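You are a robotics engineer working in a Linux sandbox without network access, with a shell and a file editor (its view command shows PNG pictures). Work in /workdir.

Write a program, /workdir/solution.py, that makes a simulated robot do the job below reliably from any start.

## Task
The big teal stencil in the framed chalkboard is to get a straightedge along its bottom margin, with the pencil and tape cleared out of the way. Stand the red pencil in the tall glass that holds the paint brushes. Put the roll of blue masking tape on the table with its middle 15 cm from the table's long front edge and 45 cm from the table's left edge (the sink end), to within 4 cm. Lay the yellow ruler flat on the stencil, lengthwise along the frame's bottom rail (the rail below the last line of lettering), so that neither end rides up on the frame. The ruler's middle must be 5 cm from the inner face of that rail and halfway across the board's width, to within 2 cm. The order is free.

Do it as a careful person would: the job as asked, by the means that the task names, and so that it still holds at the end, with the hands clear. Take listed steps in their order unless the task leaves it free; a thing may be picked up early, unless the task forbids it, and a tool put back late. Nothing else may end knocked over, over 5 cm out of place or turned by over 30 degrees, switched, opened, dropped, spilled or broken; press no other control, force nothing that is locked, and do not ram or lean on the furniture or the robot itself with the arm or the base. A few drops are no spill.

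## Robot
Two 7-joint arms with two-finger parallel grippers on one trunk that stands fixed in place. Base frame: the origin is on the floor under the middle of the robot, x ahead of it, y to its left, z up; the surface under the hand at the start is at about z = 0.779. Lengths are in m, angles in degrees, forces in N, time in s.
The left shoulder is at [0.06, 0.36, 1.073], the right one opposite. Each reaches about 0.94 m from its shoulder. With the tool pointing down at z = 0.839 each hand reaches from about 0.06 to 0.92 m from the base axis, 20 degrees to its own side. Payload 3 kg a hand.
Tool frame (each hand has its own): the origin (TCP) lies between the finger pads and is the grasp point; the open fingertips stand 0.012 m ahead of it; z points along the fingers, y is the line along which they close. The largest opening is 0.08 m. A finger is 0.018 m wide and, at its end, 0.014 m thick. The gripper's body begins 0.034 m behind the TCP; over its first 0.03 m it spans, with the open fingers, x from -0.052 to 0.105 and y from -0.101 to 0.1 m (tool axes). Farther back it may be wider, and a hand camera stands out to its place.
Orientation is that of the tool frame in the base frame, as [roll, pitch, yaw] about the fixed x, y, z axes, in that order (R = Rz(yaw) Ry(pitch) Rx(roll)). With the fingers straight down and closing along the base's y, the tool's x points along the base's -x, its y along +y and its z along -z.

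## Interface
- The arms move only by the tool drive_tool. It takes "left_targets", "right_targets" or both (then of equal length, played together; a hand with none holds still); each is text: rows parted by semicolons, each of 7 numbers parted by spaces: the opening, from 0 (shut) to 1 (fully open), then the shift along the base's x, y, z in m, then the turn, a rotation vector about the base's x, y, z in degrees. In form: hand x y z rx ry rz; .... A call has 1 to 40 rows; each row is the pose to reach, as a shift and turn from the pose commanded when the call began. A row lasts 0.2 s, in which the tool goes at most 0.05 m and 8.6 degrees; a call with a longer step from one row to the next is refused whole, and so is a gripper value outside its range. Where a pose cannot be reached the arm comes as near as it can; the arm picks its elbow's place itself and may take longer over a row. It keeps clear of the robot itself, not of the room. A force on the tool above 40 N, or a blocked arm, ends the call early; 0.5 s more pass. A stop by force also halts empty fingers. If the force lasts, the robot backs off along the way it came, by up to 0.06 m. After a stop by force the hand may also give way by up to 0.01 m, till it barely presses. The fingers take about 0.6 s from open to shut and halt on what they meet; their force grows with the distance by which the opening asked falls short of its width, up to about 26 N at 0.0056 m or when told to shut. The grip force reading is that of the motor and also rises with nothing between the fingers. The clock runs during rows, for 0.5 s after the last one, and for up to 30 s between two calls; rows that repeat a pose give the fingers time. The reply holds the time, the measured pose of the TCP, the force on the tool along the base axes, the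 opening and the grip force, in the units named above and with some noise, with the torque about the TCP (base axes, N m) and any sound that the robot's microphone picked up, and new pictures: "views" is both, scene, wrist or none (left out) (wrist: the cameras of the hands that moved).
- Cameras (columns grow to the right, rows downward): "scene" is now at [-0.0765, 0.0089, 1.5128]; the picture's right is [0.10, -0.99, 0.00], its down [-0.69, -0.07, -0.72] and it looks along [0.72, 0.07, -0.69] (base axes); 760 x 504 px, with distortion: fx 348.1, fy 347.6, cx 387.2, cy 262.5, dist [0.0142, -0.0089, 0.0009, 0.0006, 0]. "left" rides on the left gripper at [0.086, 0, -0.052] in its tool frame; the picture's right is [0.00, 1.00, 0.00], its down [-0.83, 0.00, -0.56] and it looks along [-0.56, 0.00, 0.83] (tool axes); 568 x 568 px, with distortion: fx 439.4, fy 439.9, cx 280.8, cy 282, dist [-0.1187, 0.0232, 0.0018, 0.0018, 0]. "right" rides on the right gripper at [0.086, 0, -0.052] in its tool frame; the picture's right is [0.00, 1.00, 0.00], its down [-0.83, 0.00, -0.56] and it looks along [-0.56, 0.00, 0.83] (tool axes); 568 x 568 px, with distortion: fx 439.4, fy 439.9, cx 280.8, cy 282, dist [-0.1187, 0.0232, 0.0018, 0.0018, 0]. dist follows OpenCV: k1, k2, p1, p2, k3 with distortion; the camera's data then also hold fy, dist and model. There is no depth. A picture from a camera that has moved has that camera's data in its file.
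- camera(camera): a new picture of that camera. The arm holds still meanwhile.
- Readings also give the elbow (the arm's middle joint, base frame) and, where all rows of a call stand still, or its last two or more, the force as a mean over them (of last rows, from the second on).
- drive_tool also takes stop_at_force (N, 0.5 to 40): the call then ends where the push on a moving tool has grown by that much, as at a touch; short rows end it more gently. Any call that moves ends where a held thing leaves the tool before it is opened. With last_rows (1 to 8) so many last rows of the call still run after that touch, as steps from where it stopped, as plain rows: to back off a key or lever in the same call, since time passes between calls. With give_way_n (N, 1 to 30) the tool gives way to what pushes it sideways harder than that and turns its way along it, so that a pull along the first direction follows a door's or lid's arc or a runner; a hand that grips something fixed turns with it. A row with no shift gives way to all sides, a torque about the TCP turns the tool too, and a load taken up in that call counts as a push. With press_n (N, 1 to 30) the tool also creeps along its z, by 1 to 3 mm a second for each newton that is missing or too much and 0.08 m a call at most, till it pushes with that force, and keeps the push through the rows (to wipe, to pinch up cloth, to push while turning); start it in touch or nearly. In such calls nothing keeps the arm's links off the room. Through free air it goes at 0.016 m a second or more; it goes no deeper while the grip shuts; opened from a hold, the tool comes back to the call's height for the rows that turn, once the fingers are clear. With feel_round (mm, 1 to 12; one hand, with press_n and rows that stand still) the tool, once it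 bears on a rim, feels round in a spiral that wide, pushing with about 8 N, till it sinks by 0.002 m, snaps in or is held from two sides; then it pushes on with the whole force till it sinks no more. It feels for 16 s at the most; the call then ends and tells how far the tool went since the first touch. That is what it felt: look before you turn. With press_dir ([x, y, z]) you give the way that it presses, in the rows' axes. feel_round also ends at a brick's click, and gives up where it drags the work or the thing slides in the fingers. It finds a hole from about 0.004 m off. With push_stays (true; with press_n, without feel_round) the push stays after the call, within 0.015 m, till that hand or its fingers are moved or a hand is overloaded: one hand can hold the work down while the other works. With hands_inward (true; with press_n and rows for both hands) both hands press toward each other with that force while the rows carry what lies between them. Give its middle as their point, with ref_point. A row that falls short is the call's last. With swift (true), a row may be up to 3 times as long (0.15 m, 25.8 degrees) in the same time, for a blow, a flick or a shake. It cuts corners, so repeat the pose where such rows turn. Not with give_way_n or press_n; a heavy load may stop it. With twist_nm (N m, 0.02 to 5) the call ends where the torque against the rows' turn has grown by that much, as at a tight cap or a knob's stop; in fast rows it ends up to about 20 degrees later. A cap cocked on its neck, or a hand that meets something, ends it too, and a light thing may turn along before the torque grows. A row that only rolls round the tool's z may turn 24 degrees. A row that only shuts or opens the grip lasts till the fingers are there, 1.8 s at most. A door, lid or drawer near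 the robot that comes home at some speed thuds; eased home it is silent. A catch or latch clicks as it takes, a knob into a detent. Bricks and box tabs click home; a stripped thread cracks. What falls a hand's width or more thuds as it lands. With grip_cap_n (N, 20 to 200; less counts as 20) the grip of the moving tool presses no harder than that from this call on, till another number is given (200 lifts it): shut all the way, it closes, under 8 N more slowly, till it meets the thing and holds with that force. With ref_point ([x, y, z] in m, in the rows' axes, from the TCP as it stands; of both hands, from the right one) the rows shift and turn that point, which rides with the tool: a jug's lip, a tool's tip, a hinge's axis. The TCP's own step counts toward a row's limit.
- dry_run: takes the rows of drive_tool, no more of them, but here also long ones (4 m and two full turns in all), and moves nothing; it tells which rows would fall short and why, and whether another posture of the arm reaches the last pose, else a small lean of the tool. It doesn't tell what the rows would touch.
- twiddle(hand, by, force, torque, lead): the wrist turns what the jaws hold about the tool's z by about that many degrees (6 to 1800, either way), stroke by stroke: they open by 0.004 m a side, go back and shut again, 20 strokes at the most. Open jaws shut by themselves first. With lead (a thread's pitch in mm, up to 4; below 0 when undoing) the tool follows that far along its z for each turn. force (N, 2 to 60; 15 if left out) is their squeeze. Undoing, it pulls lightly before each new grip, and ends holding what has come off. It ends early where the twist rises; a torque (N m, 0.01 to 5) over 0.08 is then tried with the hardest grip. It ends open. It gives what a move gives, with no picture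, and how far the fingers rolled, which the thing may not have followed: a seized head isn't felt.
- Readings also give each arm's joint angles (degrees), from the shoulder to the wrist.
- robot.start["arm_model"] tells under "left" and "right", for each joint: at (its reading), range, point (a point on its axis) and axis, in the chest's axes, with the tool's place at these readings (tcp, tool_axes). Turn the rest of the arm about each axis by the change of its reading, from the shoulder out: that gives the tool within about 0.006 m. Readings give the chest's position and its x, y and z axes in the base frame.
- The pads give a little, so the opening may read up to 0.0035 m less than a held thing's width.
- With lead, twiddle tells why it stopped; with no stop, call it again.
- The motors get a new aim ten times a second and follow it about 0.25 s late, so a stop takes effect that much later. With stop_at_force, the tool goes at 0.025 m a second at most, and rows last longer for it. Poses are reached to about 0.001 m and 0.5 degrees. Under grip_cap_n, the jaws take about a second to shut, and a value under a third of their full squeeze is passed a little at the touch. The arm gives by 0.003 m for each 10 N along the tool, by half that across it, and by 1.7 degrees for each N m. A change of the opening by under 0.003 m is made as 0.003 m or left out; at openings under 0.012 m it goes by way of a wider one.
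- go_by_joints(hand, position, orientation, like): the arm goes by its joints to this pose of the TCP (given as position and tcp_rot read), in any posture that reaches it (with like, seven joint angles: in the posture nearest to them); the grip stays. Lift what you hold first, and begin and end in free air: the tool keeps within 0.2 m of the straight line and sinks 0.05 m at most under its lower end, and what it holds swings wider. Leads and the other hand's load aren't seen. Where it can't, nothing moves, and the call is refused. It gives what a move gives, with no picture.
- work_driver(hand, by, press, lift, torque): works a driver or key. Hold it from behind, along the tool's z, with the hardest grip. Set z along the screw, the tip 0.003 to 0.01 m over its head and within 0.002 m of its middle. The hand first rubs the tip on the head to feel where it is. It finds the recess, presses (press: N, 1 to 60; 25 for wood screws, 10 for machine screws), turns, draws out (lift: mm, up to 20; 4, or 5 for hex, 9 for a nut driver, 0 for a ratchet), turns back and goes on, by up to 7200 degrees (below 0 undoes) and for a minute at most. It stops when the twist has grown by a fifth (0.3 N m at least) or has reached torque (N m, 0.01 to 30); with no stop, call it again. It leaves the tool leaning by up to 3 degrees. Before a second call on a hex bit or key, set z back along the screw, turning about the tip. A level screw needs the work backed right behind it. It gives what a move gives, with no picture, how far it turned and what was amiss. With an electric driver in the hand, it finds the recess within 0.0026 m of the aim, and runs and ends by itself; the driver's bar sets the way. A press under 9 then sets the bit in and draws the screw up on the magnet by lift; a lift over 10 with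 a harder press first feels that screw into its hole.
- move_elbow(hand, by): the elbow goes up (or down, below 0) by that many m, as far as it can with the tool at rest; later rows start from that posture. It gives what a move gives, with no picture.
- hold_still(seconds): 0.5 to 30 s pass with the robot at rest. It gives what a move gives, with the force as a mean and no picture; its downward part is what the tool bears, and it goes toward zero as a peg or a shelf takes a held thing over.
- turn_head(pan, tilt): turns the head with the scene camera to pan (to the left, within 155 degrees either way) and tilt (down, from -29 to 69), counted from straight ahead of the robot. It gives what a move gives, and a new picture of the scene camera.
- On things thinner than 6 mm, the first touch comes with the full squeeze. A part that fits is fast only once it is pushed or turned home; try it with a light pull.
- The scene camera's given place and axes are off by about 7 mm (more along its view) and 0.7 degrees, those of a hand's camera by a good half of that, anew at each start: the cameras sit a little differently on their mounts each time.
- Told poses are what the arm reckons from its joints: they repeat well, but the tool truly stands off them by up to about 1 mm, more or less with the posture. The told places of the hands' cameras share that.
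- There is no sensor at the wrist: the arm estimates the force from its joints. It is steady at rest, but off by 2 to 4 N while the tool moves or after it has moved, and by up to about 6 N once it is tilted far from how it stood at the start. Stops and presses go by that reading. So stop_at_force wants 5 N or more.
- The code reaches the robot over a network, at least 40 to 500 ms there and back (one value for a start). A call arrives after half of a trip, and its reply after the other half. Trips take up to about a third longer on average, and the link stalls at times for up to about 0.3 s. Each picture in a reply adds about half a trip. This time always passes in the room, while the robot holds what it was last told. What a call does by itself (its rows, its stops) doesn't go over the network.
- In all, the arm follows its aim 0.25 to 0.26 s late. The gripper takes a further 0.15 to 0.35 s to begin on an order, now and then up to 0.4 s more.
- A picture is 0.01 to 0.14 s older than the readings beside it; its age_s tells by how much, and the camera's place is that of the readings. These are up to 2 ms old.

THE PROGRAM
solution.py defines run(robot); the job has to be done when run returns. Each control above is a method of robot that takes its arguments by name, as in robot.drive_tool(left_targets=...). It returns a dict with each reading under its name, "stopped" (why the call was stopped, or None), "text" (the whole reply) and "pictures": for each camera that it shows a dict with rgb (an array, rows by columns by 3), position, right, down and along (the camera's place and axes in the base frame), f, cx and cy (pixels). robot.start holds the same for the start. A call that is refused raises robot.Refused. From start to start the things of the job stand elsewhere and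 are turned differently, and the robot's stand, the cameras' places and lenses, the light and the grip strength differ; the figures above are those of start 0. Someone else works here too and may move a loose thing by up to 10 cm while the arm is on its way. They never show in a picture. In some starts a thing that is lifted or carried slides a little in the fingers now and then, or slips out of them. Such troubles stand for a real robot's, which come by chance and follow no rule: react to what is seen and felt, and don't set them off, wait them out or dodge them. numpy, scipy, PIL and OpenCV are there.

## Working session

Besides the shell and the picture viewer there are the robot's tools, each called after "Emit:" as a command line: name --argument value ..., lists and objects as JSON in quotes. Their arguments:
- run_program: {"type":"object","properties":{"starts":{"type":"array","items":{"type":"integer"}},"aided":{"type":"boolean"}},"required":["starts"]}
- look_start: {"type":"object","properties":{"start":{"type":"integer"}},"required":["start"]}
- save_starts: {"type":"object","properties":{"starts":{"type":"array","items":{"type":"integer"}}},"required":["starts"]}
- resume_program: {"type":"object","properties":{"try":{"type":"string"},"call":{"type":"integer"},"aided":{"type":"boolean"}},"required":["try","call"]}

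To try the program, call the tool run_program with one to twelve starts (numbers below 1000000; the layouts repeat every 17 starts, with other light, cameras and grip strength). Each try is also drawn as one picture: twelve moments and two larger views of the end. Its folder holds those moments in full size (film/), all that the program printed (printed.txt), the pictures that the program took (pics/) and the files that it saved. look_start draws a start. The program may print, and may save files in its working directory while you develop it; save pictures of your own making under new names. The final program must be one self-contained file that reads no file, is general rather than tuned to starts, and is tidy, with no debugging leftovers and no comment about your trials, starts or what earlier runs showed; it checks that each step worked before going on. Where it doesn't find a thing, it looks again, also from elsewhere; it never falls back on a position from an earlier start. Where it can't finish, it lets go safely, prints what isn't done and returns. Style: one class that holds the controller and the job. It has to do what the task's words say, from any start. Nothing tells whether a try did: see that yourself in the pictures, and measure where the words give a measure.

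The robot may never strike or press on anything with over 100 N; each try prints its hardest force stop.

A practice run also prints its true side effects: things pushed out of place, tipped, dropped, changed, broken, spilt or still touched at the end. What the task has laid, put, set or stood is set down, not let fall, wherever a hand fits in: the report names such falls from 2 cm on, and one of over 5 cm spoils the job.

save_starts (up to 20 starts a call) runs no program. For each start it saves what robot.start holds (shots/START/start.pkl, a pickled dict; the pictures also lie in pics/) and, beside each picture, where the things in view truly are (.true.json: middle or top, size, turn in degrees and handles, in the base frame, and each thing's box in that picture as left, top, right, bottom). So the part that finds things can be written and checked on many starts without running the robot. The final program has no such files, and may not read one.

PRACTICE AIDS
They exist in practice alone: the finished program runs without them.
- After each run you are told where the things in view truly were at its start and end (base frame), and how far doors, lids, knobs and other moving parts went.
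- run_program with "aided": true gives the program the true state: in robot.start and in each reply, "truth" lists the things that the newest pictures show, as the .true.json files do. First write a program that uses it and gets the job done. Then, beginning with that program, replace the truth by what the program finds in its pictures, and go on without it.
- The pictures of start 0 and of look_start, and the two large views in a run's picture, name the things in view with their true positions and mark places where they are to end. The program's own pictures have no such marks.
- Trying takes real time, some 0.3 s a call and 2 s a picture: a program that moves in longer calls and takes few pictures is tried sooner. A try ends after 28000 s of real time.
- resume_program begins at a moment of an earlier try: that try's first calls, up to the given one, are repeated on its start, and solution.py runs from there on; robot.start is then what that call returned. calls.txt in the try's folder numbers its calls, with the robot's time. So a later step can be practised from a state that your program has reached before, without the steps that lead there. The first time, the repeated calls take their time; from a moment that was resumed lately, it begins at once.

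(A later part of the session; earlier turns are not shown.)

```bash
cd /workdir; cat -n dev/job.py | sed -n 1,420p
```

```text
     1	"""Clear the pencil and the tape off the stencil and lay the ruler along the frame's bottom rail.
     2	
     3	Lengths are in m and angles in degrees, in the robot's base frame.
     4	A pose is [x, y, z, yaw, pitch] of a TCP: at pitch 0 the fingers point down, at pitch 90 they are level, and
     5	yaw is the heading of the side of the hand that faces away from its camera.
     6	A place is [x, y, angle] of a thing. A grip is [along, across, yaw] of a TCP relative to a place.
     7	A step that goes wrong raises RuntimeError; the hands are then cleared and the step is begun afresh.
     8	"""
     9	import itertools
    10	
    11	import cv2
    12	import numpy as np
    13	from scipy import ndimage
    14	from scipy.optimize import least_squares
    15	from scipy.spatial.transform import Rotation
    16	
    17	
    18	class Job:
    19	    # What the task asks
    20	    TAPE_FROM_FRONT, TAPE_FROM_LEFT, TAPE_WITHIN = 0.15, 0.45, 0.025
    21	    RULER_FROM_RAIL, RULER_WITHIN, RULER_SKEW = 0.05, 0.014, 4
    22	    FINGER_ROOM = 0.004
    23	
    24	    # Heights and sizes of the things
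    25	    TABLE_Z = 0.779
    26	    STENCIL_Z = TABLE_Z + 0.010
    27	    RAIL_Z, RAIL_WIDTH, FRAME_DEPTH = TABLE_Z + 0.049, 0.015, 0.62
    28	    FLOOR_Z, RIM_Z, BRUSH_RADIUS = TABLE_Z + 0.014, TABLE_Z + 0.150, 0.05
    29	    RULER_LENGTH, RULER_WIDTH = 0.312, 0.034
    30	    PENCIL_LENGTH, PENCIL_WIDTH = 0.172, 0.0075
    31	    ERASER_END, FERRULE_END, PAINT_END = 0.010, 0.024, 0.159
    32	    TAPE_RADIUS, TAPE_WALL_RADIUS = 0.056, 0.047
    33	    FACE_HEIGHT = {"tape": 0.025, "pencil": 0.004, "ruler": 0.003}
    34	    TAPE_BANDS = ((0.030, 0.040, -0.6), (0.043, 0.055, 1.0), (0.066, 0.072, -0.4))
    35	    RIM_BANDS = ((0.025, 0.028, -0.5), (0.030, 0.032, 1.0), (0.034, 0.037, -0.5))
    36	
    37	    # The hands and how they are used
    38	    SIDE = {"left": 1, "right": -1}
    39	    CAMERA = np.array([0.086, 0.0, -0.052])
    40	    FINGERTIP, FINGER_DEPTH, WIDEST = 0.012, 0.0255, 0.08
    41	    OPENING = {"tape": 0.05, "pencil": 0.022, "ruler": 0.045}
    42	    HELD_WIDTH = {"tape": (0.012, 0.028), "pencil": (0.004, 0.009), "ruler": (0.028, 0.038)}
    43	    FERRULE_GRIP = np.array([0.017 - PENCIL_LENGTH / 2, 0.0, 0.0])
    44	    CARRY_Z, CLEAR_Z, OVER_BRUSHES_Z = TABLE_Z + 0.09, TABLE_Z + 0.32, TABLE_Z + 0.41
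    45	    TOUCH_FORCE = 6
    46	
    47	    def __init__(self, robot):
    48	        self.robot = robot
    49	        self.state = robot.start
    50	        self.setbacks = (RuntimeError, robot.Refused)
    51	        self.pose = {hand: self.read_pose(hand, 0) for hand in self.SIDE}
    52	        self.opening = {hand: self.WIDEST for hand in self.SIDE}
    53	        self.mount = {}
    54	        self.place = {}
    55	        self.frame = self.half_width = self.corner = None
    56	        self.held = self.taken_from = None
    57	
    58	    # ---------------------------------------------------------------- geometry
    59	
    60	    @staticmethod
    61	    def heading(angle):
    62	        return np.stack([np.cos(np.radians(angle)), np.sin(np.radians(angle))], -1)
    63	
    64	    @staticmethod
    65	    def wrap(angle, period=360):
    66	        return (angle + period / 2) % period - period / 2
    67	
    68	    @staticmethod
    69	    def bearing(vector):
    70	        return np.degrees(np.arctan2(vector[1], vector[0]))
    71	
    72	    @staticmethod
    73	    def apart(a, b):
    74	        return np.linalg.norm(a[:2] - b[:2])
    75	
    76	    @staticmethod
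    77	    def attitude(yaw, pitch):
    78	        return Rotation.from_euler("ZY", [yaw, pitch + 180], degrees=True)
    79	
    80	    @staticmethod
    81	    def at_height(pose, z):
    82	        return np.r_[pose[:2], z, pose[3:]]
    83	
    84	    @staticmethod
    85	    def box_gap(point, low, high):
    86	        return np.linalg.norm(np.maximum(0, np.maximum(np.subtract(low, point), np.subtract(point, high))), axis=-1)
    87	
    88	    def offset(self, place, along, across, turn=0):
    89	        """The place that lies so far along and across from another one."""
    90	        return np.r_[place[:2] + along * self.heading(place[2]) + across * self.heading(place[2] + 90), place[2] + turn]
    91	
    92	    def relative(self, place, points):
    93	        """How far points lie along and across from a place."""
    94	        return (points - place[:2]) @ self.heading(place[2] + np.array([0, 90])).T
    95	
    96	    def grid(self, place, half_length, half_width, cell):
    97	        along, across = (np.arange(-round(h / cell), round(h / cell) + 1) * cell for h in (half_length, half_width))
    98	        return place[:2] + along[:, None, None] * self.heading(place[2]) + across[:, None] * self.heading(place[2] + 90)
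    99	
   100	    def surface(self, spot):
   101	        """The height of what a thing lies on at this spot."""
   102	        inward, across = self.relative(self.frame, spot[:2])
   103	        return self.STENCIL_Z if 0 < inward < self.FRAME_DEPTH and abs(across) < self.half_width else self.TABLE_Z
   104	
   105	    def face(self, thing, spot):
   106	        """The height of the face by which a thing is recognised from above."""
   107	        return self.RIM_Z if thing == "glass" else self.surface(spot) + self.FACE_HEIGHT[thing]
   108	
   109	    # ---------------------------------------------------------------- moving
   110	
   111	    def read_pose(self, hand, yaw_near):
   112	        axes = Rotation.from_euler("xyz", self.state[hand + "_tcp_rot"], degrees=True).as_matrix()
   113	        yaw = yaw_near + self.wrap(self.bearing(axes[:, 1]) - 90 - yaw_near)
   114	        pitch = self.bearing([-axes[2, 2], -axes[:2, 2] @ self.heading(yaw)])
   115	        return np.r_[self.state[hand + "_position"], yaw, pitch]
   116	
   117	    def pose_at(self, hand, place, z, pitch=0):
   118	        """A pose at a place, with the yaw wound so that the wrist stays within its range."""
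   119	        side = self.SIDE[hand]
   120	        middle = self.bearing(place[:2] - [0.06, 0.36 * side]) - 45 * side
   121	        return np.r_[place[:2], z, middle + self.wrap(place[2] - middle), pitch]
   122	
   123	    @staticmethod
   124	    def path(start, way, step, turn):
   125	        poses = []
   126	        for target in way:
   127	            change = target - start
   128	            count = int(np.ceil(max(np.linalg.norm(change[:3]) / step, np.hypot(*change[3:]) / turn, 1)))
   129	            poses += [start + change * k / count for k in range(1, count + 1)]
   130	            start = target
   131	        return poses
   132	
   133	    def rows(self, hand, poses):
   134	        back = Rotation.from_euler("xyz", self.state[hand + "_tcp_rot"], degrees=True).inv()
   135	        rows, turn = [], np.zeros(3)
   136	        for pose in poses:
   137	            short = (self.attitude(*pose[3:]) * back).as_rotvec(degrees=True)
   138	            long = short * (1 - 360 / max(np.linalg.norm(short), 1e-6))
   139	            turn = short if np.linalg.norm(short - turn) <= np.linalg.norm(long - turn) else long
   140	            row = [self.opening[hand] / self.WIDEST, *(pose[:3] - self.pose[hand][:3]), *turn]
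   141	            rows.append(" ".join(f"{value:.5f}" for value in row))
   142	        return {hand + "_targets": ";".join(rows)}
   143	
   144	    def can_reach(self, hand, *way):
   145	        poses = self.path(self.pose[hand], way, 0.3, 40)
   146	        return len(poses) <= 40 and "fall short" not in self.robot.dry_run(**self.rows(hand, poses))["text"]
   147	
   148	    def move(self, hand, *way, step=0.04, feel=False):
   149	        """Move through the poses. With feel, end at a touch and tell whether there was one."""
   150	        poses = self.path(self.pose[hand], way, step, 7)
   151	        guard = {"stop_at_force": self.TOUCH_FORCE} if feel else {}
   152	        for first in range(0, len(poses), 40):
   153	            part = poses[first:first + 40]
   154	            self.state = self.robot.drive_tool(**self.rows(hand, part), **guard)
   155	            self.pose[hand] = self.read_pose(hand, np.mean([self.pose[hand][3], part[-1][3]]))
   156	            self.check_hold()
   157	            if self.state["stopped"]:
   158	                if feel:
   159	                    return True
   160	                raise RuntimeError(f"the {hand} hand was stopped: {self.state['stopped']}")
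   161	            if np.linalg.norm(self.pose[hand][:3] - part[-1][:3]) > 0.01:
   162	                raise RuntimeError(f"the {hand} hand fell short of its aim")
   163	        return False
   164	
   165	    def move_up(self, hand, z, **how):
   166	        return self.move(hand, self.at_height(self.pose[hand], z), **how)
   167	
   168	    def lower(self, hand, pose, lowest):
   169	        """Feel down to a pose, then slowly on to the lowest height. Gives the height of a touch, or None."""
   170	        for z, step in ((pose[2], 0.005), (lowest, 0.002)):
   171	            touches = []
   172	            while self.pose[hand][2] > z + 0.001 and self.move(hand, self.at_height(pose, z), step=step, feel=True):
   173	                touches.append(self.pose[hand][2])
   174	                if z == lowest or len(touches) > 1 and touches[-2] - touches[-1] < 0.003:
   175	                    return touches[-1]
   176	        return None
   177	
   178	    def ease_off(self, hand, by):
   179	        """Come just clear of what the hand has touched, so that moving fingers do not scrape it."""
   180	        touch = self.pose[hand][2]
   181	        for _ in range(3):
   182	            self.move_up(hand, touch + by)
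   183	            if self.pose[hand][2] >= touch + by / 2:
   184	                return
   185	            by *= 1.3
   186	
   187	    def set_fingers(self, hand, opening):
   188	        self.opening[hand] = opening
   189	        row = f"{opening / self.WIDEST:.5f} 0 0 0 0 0 0"
   190	        self.state = self.robot.drive_tool(**{hand + "_targets": f"{row};{row}"})
   191	        self.pose[hand] = self.read_pose(hand, self.pose[hand][3])
   192	
   193	    def check_hold(self):
   194	        if self.held:
   195	            hand, thing = self.held
   196	            low, high = self.HELD_WIDTH[thing]
   197	            if not low < self.state[hand + "_grip_width"] < high:
   198	                self.held = None
   199	                self.place[thing] = np.r_[self.pose[hand][:2], 0]
   200	                raise RuntimeError(f"the {thing} is not in the fingers")
   201	
   202	    def rise(self, hand):
   203	        """Go straight up till the hand clears everything on the table."""
   204	        if self.pose[hand][2] < self.CLEAR_Z - 0.005:
   205	            self.move_up(hand, self.CLEAR_Z)
   206	        if not self.held:
   207	            self.opening[hand] = self.WIDEST
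   208	
   209	    def park(self, hand):
   210	        rest = np.array([0.40, 0.58 * self.SIDE[hand], self.OVER_BRUSHES_Z, 0, 0])
   211	        if self.apart(self.pose[hand], rest) > 0.02:
   212	            self.rise(hand)
   213	            self.move(hand, rest)
   214	
   215	    def use(self, hand):
   216	        """Make room for one hand."""
   217	        self.park("right" if hand == "left" else "left")
   218	        self.rise(hand)
   219	
   220	    def hands_for(self, thing, spot):
   221	        """The hands, the handier one first."""
   222	        left_from = 0.25 if thing in ("pencil", "glass") else -0.25
   223	        return ("left", "right") if spot[1] > left_from else ("right", "left")
   224	
   225	    # ---------------------------------------------------------------- pictures
   226	
   227	    def shoot(self, camera, reply=None):
   228	        """A new picture (or a reply's), corrected for the camera's mount, with a mask that leaves out the fingers."""
   229	        picture = dict((reply or self.robot.camera(camera=camera))["pictures"][camera])
   230	        v, u = np.indices(picture["rgb"].shape[:2])
   231	        clear = np.pad(np.ones_like(u[3:-3, 3:-3], np.uint8), 3)
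   232	        if camera in self.SIDE:
   233	            gap = self.state[camera + "_grip_width"] / 0.21 - 0.06
   234	            clear[(v > picture["cy"] + 0.26 * picture["fy"]) & (np.abs(u - picture["cx"]) > gap * picture["f"])] = 0
   235	        picture.update(clear=clear, smooth=cv2.GaussianBlur(np.float32(picture["rgb"]), (0, 0), 0.7),
   236	                       axes=np.array([picture["right"], picture["down"], picture["along"]]))
   237	        return self.remount(picture, self.mount.get(camera, np.zeros(6)))
   238	
   239	    @staticmethod
   240	    def remount(picture, mount):
   241	        return dict(picture, axes=Rotation.from_rotvec(mount[:3]).as_matrix() @ picture["axes"],
   242	                    position=picture["position"] + mount[3:] @ picture["axes"])
   243	
   244	    def view_pose(self, hand, place, z, height, pitch):
   245	        """The pose from which the hand's camera has a point in the middle of its free view."""
   246	        camera = self.attitude(place[2], pitch).apply(self.CAMERA)
   247	        back = (height + camera[2] - z) * np.tan(np.radians(25 - pitch))
   248	        return self.pose_at(hand, self.offset(place, -back, 0) - [*camera[:2], 0], height, pitch)
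   249	
   250	    def look(self, hand, spot, z, yaw=0, height=CLEAR_Z):
   251	        """A picture of a spot from as steeply above as the arm can reach; None if it cannot."""
   252	        self.use(hand)
   253	        for pitch in (25, 12, 0, -15):
   254	            pose = self.view_pose(hand, np.r_[spot[:2], yaw], z, height, pitch)
   255	            if self.can_reach(hand, pose):
   256	                self.move(hand, pose)
   257	                return self.shoot(hand)
   258	        return None
   259	
   260	    def overviews(self):
   261	        """Pictures of the table from the head, with the arms out of the way."""
   262	        for hand in self.SIDE:
   263	            self.park(hand)
   264	        for pan in (0, -35, 35):
   265	            yield self.shoot("scene", self.robot.turn_head(pan=pan, tilt=45))
   266	
   267	    @staticmethod
   268	    def sample(picture, points, z):
   269	        """The picture's colours at points of a level plane, and which of the points it shows."""
   270	        offset = np.dstack([points, np.full(points.shape[:2], z)]) - picture["position"]
   271	        x, y, depth = np.moveaxis(offset @ picture["axes"].T, 2, 0)
   272	        x, y = x / np.maximum(depth, 1e-3), y / np.maximum(depth, 1e-3)
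   273	        k1, k2, p1, p2, k3 = picture["dist"]
   274	        r2 = np.minimum(x * x + y * y, 3)
   275	        radial = 1 + r2 * (k1 + r2 * (k2 + r2 * k3))
   276	        u = np.float32(picture["cx"] + picture["f"] * (x * radial + 2 * p1 * x * y + p2 * (r2 + 2 * x * x)))
   277	        v = np.float32(picture["cy"] + picture["fy"] * (y * radial + 2 * p2 * x * y + p1 * (r2 + 2 * y * y)))
   278	        shown = (cv2.remap(picture["clear"], u, v, cv2.INTER_NEAREST) > 0) & (depth > 0) & (r2 < 3)
   279	        return cv2.remap(picture["smooth"], u, v, cv2.INTER_LINEAR), shown
   280	
   281	    @staticmethod
   282	    def tint(rgb, colour):
   283	        """How strongly colours lean to the named one, whatever their brightness."""
   284	        r, g, b = np.moveaxis(rgb, -1, 0)
   285	        warm, green = r - b, 2 * g - r - b
   286	        lead = {"yellow": np.minimum(warm, green), "red": np.minimum(warm, -green),
   287	                "teal": np.minimum(g, b) - r, "blue": b - np.maximum(r, g)}[colour]
   288	        return np.maximum(lead, 0) / (np.maximum(np.maximum(r, g), b) + 15)
   289	
   290	    @staticmethod
   291	    def is_wood(rgb):
   292	        r, g, b = np.moveaxis(rgb, -1, 0)
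   293	        return (r > 60) & (g > 0.55 * r) & (g < 0.95 * r) & (b > 0.5 * g) & (b < 0.92 * g)
   294	
   295	    @staticmethod
   296	    def peak(score):
   297	        return np.unravel_index(score.argmax(), score.shape)
   298	
   299	    @staticmethod
   300	    def largest_patch(mask):
   301	        labels, _ = ndimage.label(cv2.morphologyEx(np.uint8(mask), cv2.MORPH_CLOSE, np.ones((3, 3))))
   302	        return mask & (labels == 1 + np.bincount(labels.ravel(), minlength=2)[1:].argmax())
   303	
   304	    # ---------------------------------------------------------------- recognising
   305	
   306	    def see_stencil(self, picture):
   307	        """The stencil's middle, headed away from the rail that it lies against; None if it is not in view."""
   308	        cell = 0.004
   309	        points = self.grid(np.array([0.6, 0, 0]), 0.6, 0.8, cell)
   310	        rgb, shown = self.sample(picture, points, self.STENCIL_Z)
   311	        teal = self.largest_patch(shown & (self.tint(rgb, "teal") > 0.17))
   312	        if teal.sum() * cell ** 2 < 0.03:
   313	            return None
   314	        middle, size, angle = cv2.minAreaRect(np.float32(points[teal]))
   315	        ways = [np.r_[middle, self.wrap(angle + 90 * (size[0] > size[1]) + turn)] for turn in (0, 180)]
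   316	        beyond = [self.grid(self.offset(way, min(size) / 2 + 0.06, 0), 0.01, 0.15, cell) for way in ways]
   317	        return ways[np.argmin([np.median(self.sample(picture, strip, self.STENCIL_Z)[0]) for strip in beyond])]
   318	
   319	    def see_frame(self, picture, stencil):
   320	        """The middle of the bottom rail's inner face, headed into the frame, and half the board's width."""
   321	        points = self.grid(stencil, 0.22, 0.32, 0.001)
   322	        rgb, shown = self.sample(picture, points, self.STENCIL_Z)
   323	        teal = self.largest_patch(shown & (self.tint(rgb, "teal") > 0.17))
   324	        columns = np.flatnonzero(teal.sum(0) > 30)
   325	        rows = teal.argmax(0)[columns]
   326	        edge = points[rows, columns][shown[rows - 8, columns]]
   327	        if len(edge) < 250:
   328	            return None
   329	        camera = picture["position"]
   330	        if self.relative(stencil, camera[:2])[0] < np.median(self.relative(stencil, edge)[:, 0]):
   331	            edge += (camera[:2] - edge) * (self.RAIL_Z - self.STENCIL_Z) / (camera[2] - self.STENCIL_Z)
   332	        line = cv2.fitLine(np.float32(edge), cv2.DIST_L1, 0, 1e-4, 1e-4).ravel()
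   333	        rail = np.r_[line[2:], stencil[2] + self.wrap(self.bearing(line) + 90 - stencil[2], 180)]
   334	
   335	        light = rgb.max(2)
   336	        board = self.largest_patch(teal | shown & (light < 0.35 * np.median(light[teal])))
   337	        rows = np.flatnonzero(teal.sum(1) > 100)
   338	        sides = []
   339	        for ends, outward in ((board.argmax(1), -1), (board.shape[1] - 1 - board[:, ::-1].argmax(1), 1)):
   340	            seen = rows[shown[rows, np.clip(ends[rows] + 5 * outward, 0, board.shape[1] - 1)]]
   341	            if len(seen) < 40:
   342	                return None
   343	            sides.append(np.median(self.relative(rail, points[seen, ends[seen]])[:, 1]))
   344	        return self.offset(rail, 0, np.mean(sides)), (sides[1] - sides[0]) / 2
   345	
   346	    def see_corner(self, picture, spot):
   347	        """The table's front left corner, headed along its left edge; None if it is not in view."""
   348	        found = []
   349	        for angle in np.arange(-15.0, 15.5):
   350	            points = self.grid(np.r_[spot, angle], 0.3, 0.3, 0.003)
   351	            rgb, shown = self.sample(picture, points, self.TABLE_Z)
   352	            light = cv2.medianBlur(np.log(rgb.sum(2) + 15), 5)
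   353	            shown = np.pad(shown[3:-3, 3:-3], 3)
   354	            wood = shown & self.is_wood(rgb)
   355	            score = 1
   356	            for axis, inward, box, anchor in ((0, 1, (70, 1), (69, 0)), (1, -1, (1, 60), (0, 0))):
   357	                step = np.roll(light, -inward, axis) - np.roll(light, inward, axis)
   358	                step *= np.roll(wood, -2 * inward, axis) & np.roll(shown, 2 * inward, axis)
   359	                edge = np.clip(step / 0.15, 0, 1) + 0.3 * np.clip(step, 0, 0.6)
   360	                score = score * cv2.blur(edge, box, anchor=anchor, borderType=cv2.BORDER_CONSTANT)
   361	            found.append((score.max(), np.r_[points[self.peak(score)], angle]))
   362	        score, corner = max(found, key=lambda pair: pair[0])
   363	        return corner if score > 0.25 else None
   364	
   365	    def see_ring(self, picture, thing, spot, reach):
   366	        """The best match for the blue ring of the tape or the thin dark rim of the glass."""
   367	        cell, bands = 0.001, self.TAPE_BANDS if thing == "tape" else self.RIM_BANDS
   368	        outer = bands[-1][1]
   369	        points = self.grid(np.r_[spot[:2], 0], reach + outer, reach + outer, cell)
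   370	        rgb, shown = self.sample(picture, points, self.face(thing, spot))
   371	        if thing == "tape":
   372	            match = self.tint(rgb, "blue") / 0.25
   373	        else:
   374	            light = rgb.sum(2)
   375	            around = cv2.morphologyEx(light, cv2.MORPH_CLOSE, cv2.getStructuringElement(cv2.MORPH_ELLIPSE, (7, 7)))
   376	            match = (around - light) / (around + 60) / 0.2
   377	        radius = np.linalg.norm(self.grid(np.zeros(3), outer, outer, cell), axis=2)
   378	        rings = [((radius >= low) & (radius <= high), weight) for low, high, weight in bands]
   379	        kernel = sum(ring * weight / ring.sum() for ring, weight in rings)
   380	        score = cv2.filter2D(np.clip(match, 0, 1) * shown, -1, kernel, borderType=cv2.BORDER_CONSTANT)
   381	        if thing == "glass":
   382	            score *= 0.4 + 0.6 * cv2.filter2D(np.float32(self.is_wood(rgb)), -1, (radius < outer) / np.sum(radius < outer))
   383	        return score.max(), np.r_[points[self.peak(score)], 0]
   384	
   385	    def see_bar(self, picture, thing, spot, reach, angles):
   386	        """The best match for the yellow of the ruler or the red of the pencil. Parts out of view count as neutral."""
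   387	        ruler = thing == "ruler"
   388	        length = self.RULER_LENGTH if ruler else self.PAINT_END - self.FERRULE_END
   389	        width = self.RULER_WIDTH if ruler else self.PENCIL_WIDTH
   390	        close = reach < 0.06
   391	        cell = width / (20 if close and ruler else 8 if close else 4)
   392	        span, breadth, flank = round(length / cell) | 1, round(width / cell), 2
   393	
   394	        def ridge(values):
   395	            sides = cv2.blur(values, (flank, 1), anchor=(0, 0))
   396	            core = cv2.blur(values, (breadth | 1, 1))
   397	            return core - np.maximum(np.roll(sides, breadth // 2 + flank + 1, 1), np.roll(sides, -breadth // 2 - 2, 1))
   398	
   399	        found = []
   400	        for angle in angles:
   401	            points = self.grid(np.r_[spot[:2], angle], reach + length / 2, reach + 2 * width, cell)
   402	            rgb, shown = self.sample(picture, points, self.face(thing, spot))
   403	            strength = ridge(self.tint(rgb, "yellow" if ruler else "red"))
   404	            match = strength / (0.14 if ruler else 0.2)
   405	            if ruler and close:
   406	                match = np.maximum(match, 0) + np.maximum(ridge(np.log(rgb[..., 1] + 15)), 0) / 0.12
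   407	            shown = cv2.erode(np.uint8(shown), np.ones((1, breadth + 3))) > 0
   408	            vote = np.float32((np.clip(match, 0, 1) + np.clip(strength, 0, 1) - 0.4) * shown)
   409	            score = cv2.blur(vote, (1, span), borderType=cv2.BORDER_CONSTANT)
   410	            score -= 0.05 * np.linalg.norm(points - spot[:2], axis=2)
   411	            found.append((score.max(), np.r_[points[self.peak(score)], angle]))
   412	        return max(found, key=lambda pair: pair[0])
   413	
   414	    def see_pencil_ends(self, picture, paint):
   415	        """The pencil's middle, headed from the eraser to the tip, from the order of colours along it."""
   416	        found = []
   417	        for turn in (0, 180):
   418	            place = self.offset(paint, 0, 0, turn)
   419	            rgb, shown = self.sample(picture, self.grid(place, 0.12, 0.002, 0.001), self.face("pencil", paint))
   420	            red, shown = self.tint(rgb, "red").mean(1), shown.all(1)
```

```bash
cd /workdir; cat -n dev/job.py | sed -n '420,$p'
```

```text
   420	            red, shown = self.tint(rgb, "red").mean(1), shown.all(1)
   421	            for shift in np.arange(-0.025, 0.015, 0.001):
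   422	                run = np.linspace(-0.12, 0.12, len(red)) - shift + self.PENCIL_LENGTH / 2
   423	                bounds = [run < end for end in (0, self.ERASER_END, self.FERRULE_END, self.PAINT_END)]
   424	                expected = np.select(bounds, [0, 0.6, 0, 1], 0) * np.percentile(red, 70)
   425	                found.append((np.sum((red - expected) ** 2 * shown), self.offset(place, shift, 0)))
   426	        return min(found, key=lambda pair: pair[0])[1]
   427	
   428	    def see(self, picture, thing, spot, reach):
   429	        """How surely a thing shows near a spot (1 is sure enough), and its place."""
   430	        if thing in ("tape", "glass"):
   431	            score, place = self.see_ring(picture, thing, spot, reach)
   432	            return score / (0.3 if thing == "tape" else 0.33), place
   433	        if reach > 0.06:
   434	            spot = self.see_bar(picture, thing, spot, reach, np.arange(-180, 0, 4))[1]
   435	        score, place = self.see_bar(picture, thing, spot, min(reach, 0.03), spot[2] + np.arange(-4, 4.5, 0.5))
   436	        return score / 0.45, self.see_pencil_ends(picture, place) if thing == "pencil" else place
   437	
   438	    def see_free_side(self, picture, glass):
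   439	        """The side of the glass that is farthest from the brushes, in a picture from above."""
   440	        angles = np.arange(0, 360, 3)
   441	        points = glass[:2] + np.arange(0.017, 0.0285, 0.001)[:, None, None] * self.heading(angles)
   442	        colour = np.log(self.sample(picture, points, self.RIM_Z)[0] + 15)
   443	        odd = np.linalg.norm(colour - ndimage.median_filter(colour, (1, 21, 1), mode="wrap"), axis=2)
   444	        return angles[ndimage.gaussian_filter1d(np.minimum(odd, 0.4).mean(0) ** 2, 15, mode="wrap").argmin()]
   445	
   446	    def see_eraser(self, picture, glass):
   447	        """Whether the pencil's pink eraser stands over the glass, in a picture from above."""
   448	        points = self.grid(glass, 0.048, 0.048, 0.001)
   449	        rgb = self.sample(picture, points, self.RIM_Z)[0]
   450	        radius = np.linalg.norm(points - glass[:2], axis=2)
   451	        r, g, b = np.moveaxis(rgb / np.percentile(rgb[radius > 0.034], 60, axis=0), -1, 0)
   452	        pink = cv2.erode((np.minimum(r, b) - g) * (g > 0.5), cv2.getStructuringElement(cv2.MORPH_ELLIPSE, (5, 5)))
   453	        return pink[radius < 0.043].max() > 0.075
   454	
   455	    # ---------------------------------------------------------------- finding
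   456	
   457	    def calibrate(self, hand, stencil):
   458	        """Find how a hand's camera sits on its mount: from every side, the lettering must fall on the same spots."""
   459	        self.mount.pop(hand, None)
   460	        views = [self.look(hand, self.offset(stencil, -0.1, across * self.SIDE[hand]), self.STENCIL_Z, yaw)
   461	                 for across, yaw in ((0.14, 20), (-0.03, 0), (0.05, -70))]
   462	        features = []
   463	        for picture in filter(None, views):
   464	            marks, looks = cv2.SIFT_create().detectAndCompute(picture["rgb"][..., 1].copy(), picture["clear"])
   465	            lens = np.array([[picture["f"], 0, picture["cx"]], [0, picture["fy"], picture["cy"]], [0, 0, 1]])
   466	            rays = cv2.undistortPoints(cv2.KeyPoint_convert(marks), lens, np.array(picture["dist"], float))[:, 0]
   467	            features.append((picture, np.c_[rays, np.ones(len(rays))], looks))
   468	
   469	        def land(picture, rays, mount):
   470	            picture = self.remount(picture, mount)
   471	            origin, rays = picture["position"], rays @ picture["axes"]
   472	            return origin[:2] + rays[:, :2] * (self.STENCIL_Z - origin[2]) / rays[:, 2:]
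   473	
   474	        pairs = []
   475	        for (one, rays_one, looks_one), (two, rays_two, looks_two) in itertools.combinations(features, 2):
   476	            matches = cv2.BFMatcher(crossCheck=True).match(looks_one, looks_two)
   477	            rays_one, rays_two = rays_one[[m.queryIdx for m in matches]], rays_two[[m.trainIdx for m in matches]]
   478	            a, b = land(one, rays_one, np.zeros(6)), land(two, rays_two, np.zeros(6))
   479	            good = (np.linalg.norm(a - b, axis=1) < 0.03) & (np.abs(self.relative(stencil, a)) < [0.12, 0.2]).all(1)
   480	            pairs.append((one, rays_one[good], two, rays_two[good]))
   481	        if sum(len(pair[1]) for pair in pairs) < 40:
   482	            raise RuntimeError(f"the {hand} camera shows too little of the lettering")
   483	
   484	        def gaps(mount):
   485	            return np.concatenate([land(one, a, mount) - land(two, b, mount) for one, a, two, b in pairs]) / 0.001
   486	
   487	        mount = np.zeros(6)
   488	        for spread in (10, 5, 3, 2, 1, 0.7, 0.7):
   489	            trust = 1 / (1 + np.sum(gaps(mount) ** 2, axis=1, keepdims=True) / spread ** 2)
   490	            mount = least_squares(lambda m: np.r_[(gaps(m) * trust).ravel(), m / 0.003], mount, x_scale=0.005).x
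   491	        if np.mean(np.linalg.norm(gaps(mount), axis=1) < 1.5) < 0.4:
   492	            raise RuntimeError(f"the {hand} camera's views of the lettering do not agree")
   493	        self.mount[hand] = mount
   494	
   495	    def find_frame(self):
   496	        stencil = next((seen for seen in map(self.see_stencil, self.overviews()) if seen is not None), None)
   497	        if stencil is None:
   498	            raise RuntimeError("the stencil was not found")
   499	        for hand in ("right", "left"):
   500	            self.calibrate(hand, stencil)
   501	        for along, across in ((-0.08, 0), (-0.12, 0.03), (-0.04, -0.03)):
   502	            picture = self.look("left", self.offset(stencil, along, across), self.STENCIL_Z, 0, self.CLEAR_Z + 0.07)
   503	            seen = picture and self.see_frame(picture, stencil)
   504	            if seen:
   505	                self.frame, self.half_width = seen
   506	                self.place.update(tape=stencil, pencil=stencil)
   507	                return
   508	        raise RuntimeError("the frame's rails were not found")
   509	
   510	    def find_corner(self):
   511	        for spot in np.array([(x, y) for x in (0.35, 0.25, 0.5) for y in (0.62, 0.45, 0.78)]):
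   512	            picture = self.look("left", spot, self.TABLE_Z, 0, self.CLEAR_Z + 0.07)
   513	            self.corner = picture and self.see_corner(picture, spot)
   514	            if self.corner is not None:
   515	                return
   516	        raise RuntimeError("the table's front left corner was not found")
   517	
   518	    def leads(self, thing):
   519	        """Spots to look for a thing at: where it was last, what the head makes out, then all over the table."""
   520	        last = self.place.get(thing)
   521	        if last is not None:
   522	            yield last
   523	        spots = [self.offset(self.corner, x, -y) for x in (0.08, 0.28, 0.48, 0.68) for y in np.arange(0.15, 1.5, 0.22)]
   524	        picture = next(self.overviews())
   525	        guesses = sorted((self.see(picture, thing, spot, 0.11) for spot in spots), key=lambda pair: -pair[0])
   526	        yield from (place for sure, place in guesses[:5] if sure > 0.6)
   527	        yield from sorted(spots, key=lambda spot: self.apart(spot, guesses[0][1] if last is None else last))
   528	
   529	    def locate(self, thing):
   530	        """Find a thing with a hand's camera right above it. Gives its place and that picture."""
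   531	        searched = []
   532	        for spot in self.leads(thing):
   533	            if any(self.apart(spot, other) < 0.08 for other in searched):
   534	                continue
   535	            searched.append(spot)
   536	            for _ in range(5):
   537	                picture = self.look(self.hands_for(thing, spot)[0], spot, self.face(thing, spot))
   538	                sure, place = self.see(picture, thing, spot, 0.25) if picture else (0, None)
   539	                if sure < 1 or thing == "pencil" and self.apart(place, self.place["glass"]) < 0.03:
   540	                    break
   541	                if self.apart(place, spot) < 0.015:
   542	                    self.place[thing] = place
   543	                    return place, picture
   544	                spot = place
   545	        raise LookupError(f"the {thing} was not found")
   546	
   547	    # ---------------------------------------------------------------- taking and setting down
   548	
   549	    def grips(self, thing):
   550	        """The ways to take a thing, the best first."""
   551	        if thing == "tape":
   552	            return [np.r_[side * self.TAPE_WALL_RADIUS * self.heading(yaw + 90), yaw]
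   553	                    for yaw in sorted(range(-150, 181, 30), key=abs) for side in (-1, 1)]
   554	        shifts = (0, -0.03, 0.03, -0.06, 0.06) + ((-0.09, 0.09) if thing == "ruler" else ())
   555	        return [np.array([shift, 0, yaw]) for shift in shifts for yaw in (0, 180)]
   556	
   557	    def glass_gap(self, thing, place, grip):
   558	        """The room between the glass and a hand that points down, with the thing it holds."""
   559	        glass = self.place["glass"][:2]
   560	        hand = self.box_gap(self.relative(self.offset(place, *grip), glass), (-0.115, -0.105), (0.07, 0.105))
   561	        half = np.array({"tape": (self.TAPE_RADIUS, self.TAPE_RADIUS), "pencil": (self.PENCIL_LENGTH / 2, 0),
   562	                         "ruler": (self.RULER_LENGTH / 2, self.RULER_WIDTH / 2)}[thing])
   563	        return hand - self.BRUSH_RADIUS, self.box_gap(self.relative(place, glass), -half, half) - self.BRUSH_RADIUS
   564	
   565	    def has_room(self, thing, place, grip):
   566	        """Whether the open fingers fit between the rails and the tape there, and the hand beside the glass."""
   567	        fingers = self.grid(self.offset(place, *grip), 0.01, self.OPENING[thing] / 2 + self.FINGER_DEPTH, 0.001)
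   568	        inward, across = np.moveaxis(self.relative(self.frame, fingers), -1, 0)
   569	        inside = np.minimum(np.minimum(inward, self.FRAME_DEPTH - inward), self.half_width - np.abs(across))
   570	        if np.any((inside < 0.001) & (inside > -self.RAIL_WIDTH - 0.001)):
   571	            return False
   572	        if thing != "tape" and np.linalg.norm(fingers - self.place["tape"][:2], axis=2).min() < self.TAPE_RADIUS:
   573	            return False
   574	        return self.glass_gap(thing, place, grip)[0] > 0.005
   575	
   576	    def choose_grip(self, thing, grips, *places):
   577	        """The first hand and grip that have room at all the places and reach them; None if there are none."""
   578	        roomy = [grip for grip in grips if all(self.has_room(thing, place, grip) for place in places)]
   579	        for hand, grip in itertools.product(self.hands_for(thing, places[0]), roomy):
   580	            self.use(hand)
   581	            way = [self.pose_at(hand, self.offset(place, *grip), self.TABLE_Z + self.FINGERTIP) for place in places]
   582	            if self.can_reach(hand, self.at_height(way[0], self.CLEAR_Z), *way):
   583	                return hand, grip
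   584	        return None
   585	
   586	    def take(self, hand, thing, place, grip):
   587	        """Take a thing, once a close look shows it at rest where it was, and lift it over the rails."""
   588	        floor = self.surface(place) + self.FINGERTIP
   589	        self.opening[hand] = self.OPENING[thing]
   590	        self.move(hand, self.pose_at(hand, self.offset(place, *grip), self.CLEAR_Z))
   591	        for _ in range(3):
   592	            self.move(hand, self.pose_at(hand, self.offset(place, *grip), floor + 0.05))
   593	            sure, seen = self.see(self.shoot(hand), thing, place, 0.03)
   594	            moved, place = self.apart(seen, place), seen
   595	            if sure < 1 or moved > 0.015 or not self.has_room(thing, place, grip):
   596	                break
   597	            if moved < 0.004:
   598	                return self.close_on(hand, thing, self.pose_at(hand, self.offset(place, *grip), floor))
   599	        raise RuntimeError(f"the {thing} has moved")
   600	
   601	    def close_on(self, hand, thing, pose):
   602	        floor = pose[2]
   603	        touch = self.lower(hand, self.at_height(pose, floor + 0.008), floor + (0.005 if thing == "tape" else -0.006))
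   604	        if touch is not None:
   605	            if touch > floor + 0.012:
   606	                raise RuntimeError(f"something is in the way of the fingers at the {thing}")
   607	            self.ease_off(hand, 0.0008)
   608	        self.set_fingers(hand, 0)
   609	        self.held, self.taken_from = (hand, thing), self.pose[hand]
   610	        try:
   611	            self.check_hold()
   612	        except RuntimeError:
   613	            self.ease_off(hand, 0.002)
   614	            self.set_fingers(hand, self.OPENING[thing])
   615	            raise
   616	        self.move_up(hand, self.CARRY_Z, step=0.025)
   617	
   618	    def carry(self, hand, thing, place, goal, grip):
   619	        """Carry a thing low over the table, round the glass if need be, or else over it."""
   620	        least = min(0.02, *self.glass_gap(thing, place, grip), *self.glass_gap(thing, goal, grip)) - 0.002
   621	        for shift in (0, 0.08, -0.08, 0.16, -0.16, 0.24, -0.24):
   622	            corners = [place, place + [0, shift, 0], goal + [0, shift, 0], goal] if shift else [place, goal]
   623	            between = np.concatenate([np.linspace(a, b, 30) for a, b in zip(corners, corners[1:])])
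   624	            way = [self.pose_at(hand, self.offset(corner, *grip), self.CARRY_Z) for corner in corners[1:]]
   625	            if all(min(self.glass_gap(thing, at, grip)) > least for at in between) and self.can_reach(hand, *way):
   626	                return self.move(hand, *way, step=0.03)
   627	        self.rise(hand)
   628	        self.move(hand, self.at_height(way[-1], self.CLEAR_Z), way[-1], step=0.03)
   629	
   630	    def set_down(self):
   631	        """Lower the held thing till it rests, let it go and rise."""
   632	        hand, thing = self.held
   633	        pose = self.pose[hand]
   634	        floor = self.surface(pose) + self.FINGERTIP
   635	        self.lower(hand, self.at_height(pose, floor + 0.012), floor - 0.006)
   636	        self.ease_off(hand, 0.002)
   637	        self.held = None
   638	        self.set_fingers(hand, self.OPENING[thing])
   639	        self.move_up(hand, self.CARRY_Z, step=0.025)
   640	
   641	    def transfer(self, thing, place, goal):
   642	        choice = self.choose_grip(thing, self.grips(thing), place, goal)
   643	        if not choice:
   644	            raise RuntimeError(f"there is no way to take hold of the {thing}")
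   645	        hand, grip = choice
   646	        self.take(hand, thing, place, grip)
   647	        self.carry(hand, thing, place, goal, grip)
   648	        self.place[thing] = goal
   649	        self.set_down()
   650	
   651	    def clear_hands(self):
   652	        """Put what is still held back where it was taken, and lift both hands clear."""
   653	        for _ in range(3):
   654	            try:
   655	                if self.held:
   656	                    hand, thing = self.held
   657	                    self.rise(hand)
   658	                    self.move(hand, *(self.at_height(self.taken_from, z) for z in (self.CLEAR_Z, self.CARRY_Z)))
   659	                    self.place[thing] = np.r_[self.taken_from[:2], 0]
   660	                    self.set_down()
   661	                for hand in self.SIDE:
   662	                    self.rise(hand)
   663	                return
   664	            except self.setbacks:
   665	                continue
   666	
   667	    # ---------------------------------------------------------------- the pencil and the glass
   668	
   669	    def glass_way(self, hand, glass, free, yaw):
   670	        """The poses to look into the glass from, to hang the pencil over its free side, and to stand it on its floor."""
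   671	        spot = self.offset(np.r_[glass[:2] + 0.013 * self.heading(free), yaw], 0.009, 0)
   672	        view = self.view_pose(hand, np.r_[glass[:2], yaw], self.RIM_Z, self.CLEAR_Z + 0.04, 30)
   673	        over = np.r_[spot[:2], self.OVER_BRUSHES_Z, view[3], 90]
   674	        return view, over, self.at_height(over, self.FLOOR_Z + self.PENCIL_LENGTH / 2 - self.FERRULE_GRIP[0])
   675	
   676	    def choose_side(self, hand, glass, free):
   677	        """The side from which a level hand reaches the glass, as near to the free side as can be."""
   678	        for turn in sorted(range(-80, 81, 8), key=abs):
   679	            view, over, standing = self.glass_way(hand, glass, free, free + turn)
   680	            upright = np.r_[view[:4], 0]
   681	            if self.can_reach(hand, upright, view, over, standing):
   682	                return free + turn
   683	        raise RuntimeError("the hand cannot reach the free side of the glass")
   684	
   685	    def insert_pencil(self, hand, glass, free):
   686	        """With the pencil held by its ferrule: check the glass again, turn the hand level and stand the pencil in."""
   687	        self.rise(hand)
   688	        for _ in range(3):
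   689	            yaw = self.choose_side(hand, glass, free)
   690	            view = self.glass_way(hand, glass, free, yaw)[0]
   691	            self.move(hand, np.r_[view[:4], 0], view)
   692	            picture = self.shoot(hand)
   693	            sure, seen = self.see(picture, "glass", glass, 0.15)
   694	            if sure < 1:
   695	                raise RuntimeError("the glass is not where it was")
   696	            moved, glass = self.apart(seen, glass), seen
   697	            self.place["glass"] = glass
   698	            if moved < 0.008:
   699	                break
   700	        else:
   701	            raise RuntimeError("the glass keeps moving")
   702	
   703	        view, over, standing = self.glass_way(hand, glass, free, yaw)
   704	        self.move(hand, over, self.at_height(over, self.CLEAR_Z))
   705	        try:
   706	            touch = self.lower(hand, self.at_height(standing, standing[2] + 0.012), self.RIM_Z + 0.011)
   707	            if touch is None or touch > standing[2] + 0.018:
   708	                raise RuntimeError("the pencil did not come down on the floor of the glass")
   709	            self.held = None
   710	            self.set_fingers(hand, 0.016)
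   711	        finally:
   712	            self.move_up(hand, self.CLEAR_Z, step=0.02)
   713	            self.move(hand, over, np.r_[view[:4], 0])
   714	
   715	    # ---------------------------------------------------------------- the job
   716	
   717	    def tape_goal(self):
   718	        return np.r_[self.offset(self.corner, self.TAPE_FROM_FRONT, -self.TAPE_FROM_LEFT)[:2], 0]
   719	
   720	    def do_tape(self):
   721	        """Tell whether the tape lies at its goal; if not, bring it there, or aside while the ruler is in the way."""
   722	        place, _ = self.locate("tape")
   723	        goal = self.tape_goal()
   724	        if self.apart(place, goal) < self.TAPE_WITHIN:
   725	            return True
   726	        half = np.array([self.RULER_LENGTH, self.RULER_WIDTH]) / 2
   727	        while self.box_gap(self.relative(self.place["ruler"], goal[:2]), -half, half) < self.TAPE_RADIUS + 0.01:
   728	            goal = goal + [0, 0.02, 0]
   729	        if self.apart(place, goal) < self.TAPE_WITHIN:
   730	            raise LookupError("the ruler lies where the tape is to go")
   731	        self.transfer("tape", place, goal)
   732	        return False
   733	
   734	    def do_pencil(self):
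   735	        """Tell whether the pencil stands in the glass; if not, stand it there, or first lay it where it can be taken."""
   736	        glass, picture = self.locate("glass")
   737	        if self.see_eraser(picture, glass):
   738	            return True
   739	        free = self.see_free_side(picture, glass)
   740	        place, _ = self.locate("pencil")
   741	        choice = self.choose_grip("pencil", [self.FERRULE_GRIP], place)
   742	        if choice and choice[0] == self.hands_for("glass", glass)[0]:
   743	            self.take(choice[0], "pencil", place, self.FERRULE_GRIP)
   744	            self.insert_pencil(choice[0], glass, free)
   745	        else:
   746	            self.transfer("pencil", place, self.offset(self.frame, 0.09, -0.05, -90))
   747	        return False
   748	
   749	    def do_ruler(self):
   750	        """Tell whether the ruler lies along the rail as asked; if not, lay it there."""
   751	        place, _ = self.locate("ruler")
   752	        goal = self.offset(self.frame, self.RULER_FROM_RAIL, 0, -90)
   753	        skew = self.wrap(place[2] - goal[2], 180)
   754	        if self.apart(place, goal) < self.RULER_WITHIN and abs(skew) < self.RULER_SKEW:
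   755	            return True
   756	        place[2] = goal[2] + skew
   757	        self.transfer("ruler", place, self.offset(goal, 0, self.FINGER_ROOM))
   758	        return False
   759	
   760	    def survey(self):
   761	        if self.frame is None:
   762	            self.find_frame()
   763	        if self.corner is None:
   764	            self.find_corner()
   765	        for thing in ("ruler", "glass"):
   766	            self.locate(thing)
   767	        return True
   768	
   769	    def repeat(self, step):
   770	        """Repeat a step till it finds itself done. Gives why it is not done (or None) and the number of repeats."""
   771	        why = None
   772	        for repeats in range(7):
   773	            try:
   774	                if step():
   775	                    return None, repeats
   776	                why = "it did not end where it should"
   777	            except LookupError as missing:
   778	                return str(missing), repeats
   779	            except self.setbacks as setback:
   780	                why = str(setback)
   781	                self.clear_hands()
   782	        return why, repeats
   783	
   784	    def run(self):
   785	        steps = {"the tape is not in its place": self.do_tape,
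   786	                 "the pencil does not stand in the glass": self.do_pencil,
   787	                 "the ruler does not lie along the rail": self.do_ruler}
   788	        undone = dict.fromkeys(steps, self.repeat(self.survey)[0])
   789	        if not any(undone.values()):
   790	            for _ in range(3):
   791	                results = {name: self.repeat(step) for name, step in steps.items()}
   792	                undone = {name: why for name, (why, _) in results.items()}
   793	                if not any(repeats for _, repeats in results.values()):
   794	                    break
   795	        self.clear_hands()
   796	        self.repeat(lambda: [self.park(hand) for hand in self.SIDE])
   797	        for name, why in undone.items():
   798	            if why:
   799	                print(f"Not done: {name}, as {why}.")
   800	
   801	
   802	def run(robot):
   803	    Job(robot).run()
```

```bash
cd /workdir; grep -n 'MOVED\|now ' runs/009_start1/log.txt | cut -c1-200 | head -20; cat dev/hook.py; ls runs/009_start1/pics | head -30
```

```text
70:#74 91.5 l [0.3625 0.2516 0.796 ] stopped in row 6 (left hand): TOUCH; the commanded pose now lies on the row's li F [-0.9, -0.2, 0.5] w 0.0189 [ 25   6  -4 168   4   5  17] rel [-0.0006  0.0464  0
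114:#112 129.0 r [ 0.6331 -0.1187  0.8023] stopped in row 6 (right hand): TOUCH; the commanded pose now lies on the row's l F [2.0, 0.2, -0.4] w 0.0218 [ 36  36 -13 110  14  34  83] 
121:#119 138.9 r [ 0.6471 -0.1006  0.8027] stopped in row 7 (right hand): TOUCH; the commanded pose now lies on the row's l F [0.8, 1.4, 1.0] w 0.0059 [ 39  40 -16 105  17  38 103] rel [-0.0014 -0.000
159:#152 173.7 r [ 0.6476 -0.0981  0.8022] stopped in row 7 (right hand): TOUCH; the commanded pose now lies on the row's l F [0.2, 1.3, 1.5] w 0.0133 [ 56  46 -35 103  37  43  91] 
166:#159 184.2 r [ 0.6466 -0.1004  0.8026] stopped in row 9 (right hand): TOUCH; the commanded pose now lies on the row's l F [1.8, -0.3, 0.8] w 0.0059 [ 56  45 -34 104  36  42  92] rel [-0.0016  0.00
339:   MOVED ruler [0.251, -0.029, 0.78] -> [0.27, -0.085, 0.78] -85.0 0 t 352.8
344:   MOVED ruler [0.27, -0.087, 0.781] -> [0.282, -0.119, 0.78] -85.0 0 t 355.1
358:#324 370.6 l [ 0.2813 -0.119   0.7912] stopped in row 7 (left hand): TOUCH; the commanded pose now lies on the row's li F [-1.5, 0.3, 1.5] w 0.0451 [ 54  27  10 131 -11  23 -13] 
374:#337 389.8 l [ 0.293  -0.1154  0.7912] stopped in row 6 (left hand): TOUCH; the commanded pose now lies on the row's li F [0.0, -0.5, 1.3] w 0.0448 [ 52  27  11 130 -12  24 -13] 
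380:   now ruler [0.294, -0.116, 0.831] -> [0.294, -0.115, 0.78] -85.0 0 t 394.5
392:#351 410.2 l [ 0.293  -0.115   0.7913] stopped in row 7 (left hand): TOUCH; the commanded pose now lies on the row's li F [-1.2, 0.7, 1.2] w 0.0451 [ 51  27  11 130 -13  24 -12] 
397:   MOVED tall glass [0.38, -0.21, 0.854] -> [0.474, -0.251, 0.832] -105.0 69 t 416.8
400:#358 422.3 l [ 0.6111 -0.0516  0.8021] stopped in row 9 (left hand): TOUCH; the commanded pose now lies on the row's li F [0.8, -0.5, 0.7] w 0.0329 [ 30  45   8  93  -8  42 -48] rel [-0.0004  0.00
403:   MOVED pencil [0.647, -0.102, 0.792] -> [0.651, -0.102, 0.792] -93.0 13 t 424.6


# ======== development hook (logging only) ========
import pickle as _pk, time as _tm
_LOG = open('log.txt', 'w')
np.set_printoptions(precision=4, suppress=True, linewidth=250)
def _log(*a): print(*a, file=_LOG, flush=True)
_NAME = {'tape': 'masking tape', 'glass': 'tall glass', 'pencil': 'pencil', 'ruler': 'ruler'}
class _Proxy:
    def __init__(s, r):
        s.r = r; s.start = r.start; s.Refused = r.Refused; s.truth = {}; s.n = 0; s.job = None; s.seen = set(); s.t = 0; s.npic = 0; s.last_held = {}
        s.note(r.start)
    def note(s, rep):
        s.t = rep.get('time_s', s.t)
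        T = rep.get('truth') or []
        held = s.job and s.job.held and _NAME[s.job.held[1]]
        if held: s.last_held[held] = s.t
        for t in T:
            n = t['name']
            if n in s.truth and n in (*_NAME.values(), 'screen transfer') and n != held and np.linalg.norm(np.subtract(t['centre'], s.truth[n]['centre'])) > .004:
                _log('   MOVED' if s.t - s.last_held.get(n, -99) > 6 else '   now', n, s.truth[n]['centre'], '->', t['centre'], t.get('yaw'), t.get('tilt'), 't', s.t)
            s.truth[n] = t
        s.seen = {t['name'] for t in T}
    def __getattr__(s, name):
        f = getattr(s.r, name)
        def call(**kw):
            s.n += 1
            try: rep = f(**kw)
            except s.Refused as e:
                _log('REFUSED', name, e); raise
            s.note(rep)
            if name == 'drive_tool':
                h = 'left' if 'left_targets' in kw else 'right'; x = ''
                if s.job.held and _NAME[s.job.held[1]] in s.seen:
                    t = s.truth[_NAME[s.job.held[1]]]; R = Rotation.from_euler('xyz', rep[h + '_tcp_rot'], degrees=True).as_matrix()
                    x = f"rel {R.T @ (np.array(t['centre']) - rep[h + '_position'])} {t['yaw']} {t['tilt']}"
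                snd = [rep[k] for k in rep if 'sound' in k]
                _log(f"#{s.n} {rep['time_s']:.1f}", h[0], np.array(rep[h + '_position']), (rep['stopped'] or '').replace('the force on the tool changed by as much as was asked', 'TOUCH')[:80], 'F', rep[h + '_contact_force'], 'w', rep[h + '_grip_width'], np.round(rep[h + '_joint angles']).astype(int), x, *snd)
            if name == 'dry_run' and 'fall short' in rep['text']: _log('   dry:', rep['text'][:160].replace('\n', ' '))
            if name == 'camera':
                s.npic += 1; _log(f'#{s.n} picture', s.npic, kw['camera'])
            return rep
        return call
def _trace(name, show):
    f = getattr(Job, name)
    def g(self, *a, **k):
        t0 = _tm.time()
        try: out = f(self, *a, **k)
        except Exception as e:
            if name.startswith('do_') or name == 'survey': _log('SETBACK', name, repr(e), 't', self.robot.t)
            raise
        txt = show(self, out, *a)
        if txt is not None: _log('>>', name, txt)
        return out
    setattr(Job, name, g)
def _see(j, out, pic, thing, spot, reach):
    if reach == .11: return None
    t = j.robot.truth.get(_NAME[thing]); e = ''
    if t: e = f"err {np.round((out[1][:2] - t['centre'][:2]) * 1000, 1)} ang {t['yaw']}"
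    return f'{thing} reach {reach} sure {out[0]:.2f} {out[1]} {e}'
for _n, _s in dict(see=_see, see_frame=lambda j, o, *a: str(o), see_corner=lambda j, o, *a: str(o), see_stencil=lambda j, o, *a: str(o), see_free_side=lambda j, o, *a: o, see_eraser=lambda j, o, *a: o,
                   calibrate=lambda j, o, h, *a: f'{h} {j.mount[h] * 1000}', choose_grip=lambda j, o, *a: str(o), choose_side=lambda j, o, h, g, f: f'{o} free {f} off {o - f}', lower=lambda j, o, *a: str(o),
                   do_tape=lambda j, o: o, do_pencil=lambda j, o: o, do_ruler=lambda j, o: o, survey=lambda j, o: o).items(): _trace(_n, _s)
def run(robot):
    p = _Proxy(robot); j = Job(p); p.job = j; t0 = _tm.time()
    j.run()
    _pk.dump(dict(mount=j.mount, frame=j.frame, half=j.half_width, corner=j.corner, place=j.place, truth=p.truth), open('end.pkl', 'wb'))
    _log('END', p.t, 'real', round(_tm.time() - t0), 'pictures', p.npic)
000_left.json
000_left.png
000_right.json
000_right.png
000_scene.json
000_scene.png
004_scene.json
004_scene.png
007_right.json
007_right.png
012_right.json
012_right.png
015_right.json
015_right.png
020_left.json
020_left.png
025_left.json
025_left.png
029_left.json
029_left.png
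034_left.json
034_left.png
038_left.json
038_left.png
040_scene.json
040_scene.png
044_left.json
044_left.png
046_scene.json
046_scene.png
```

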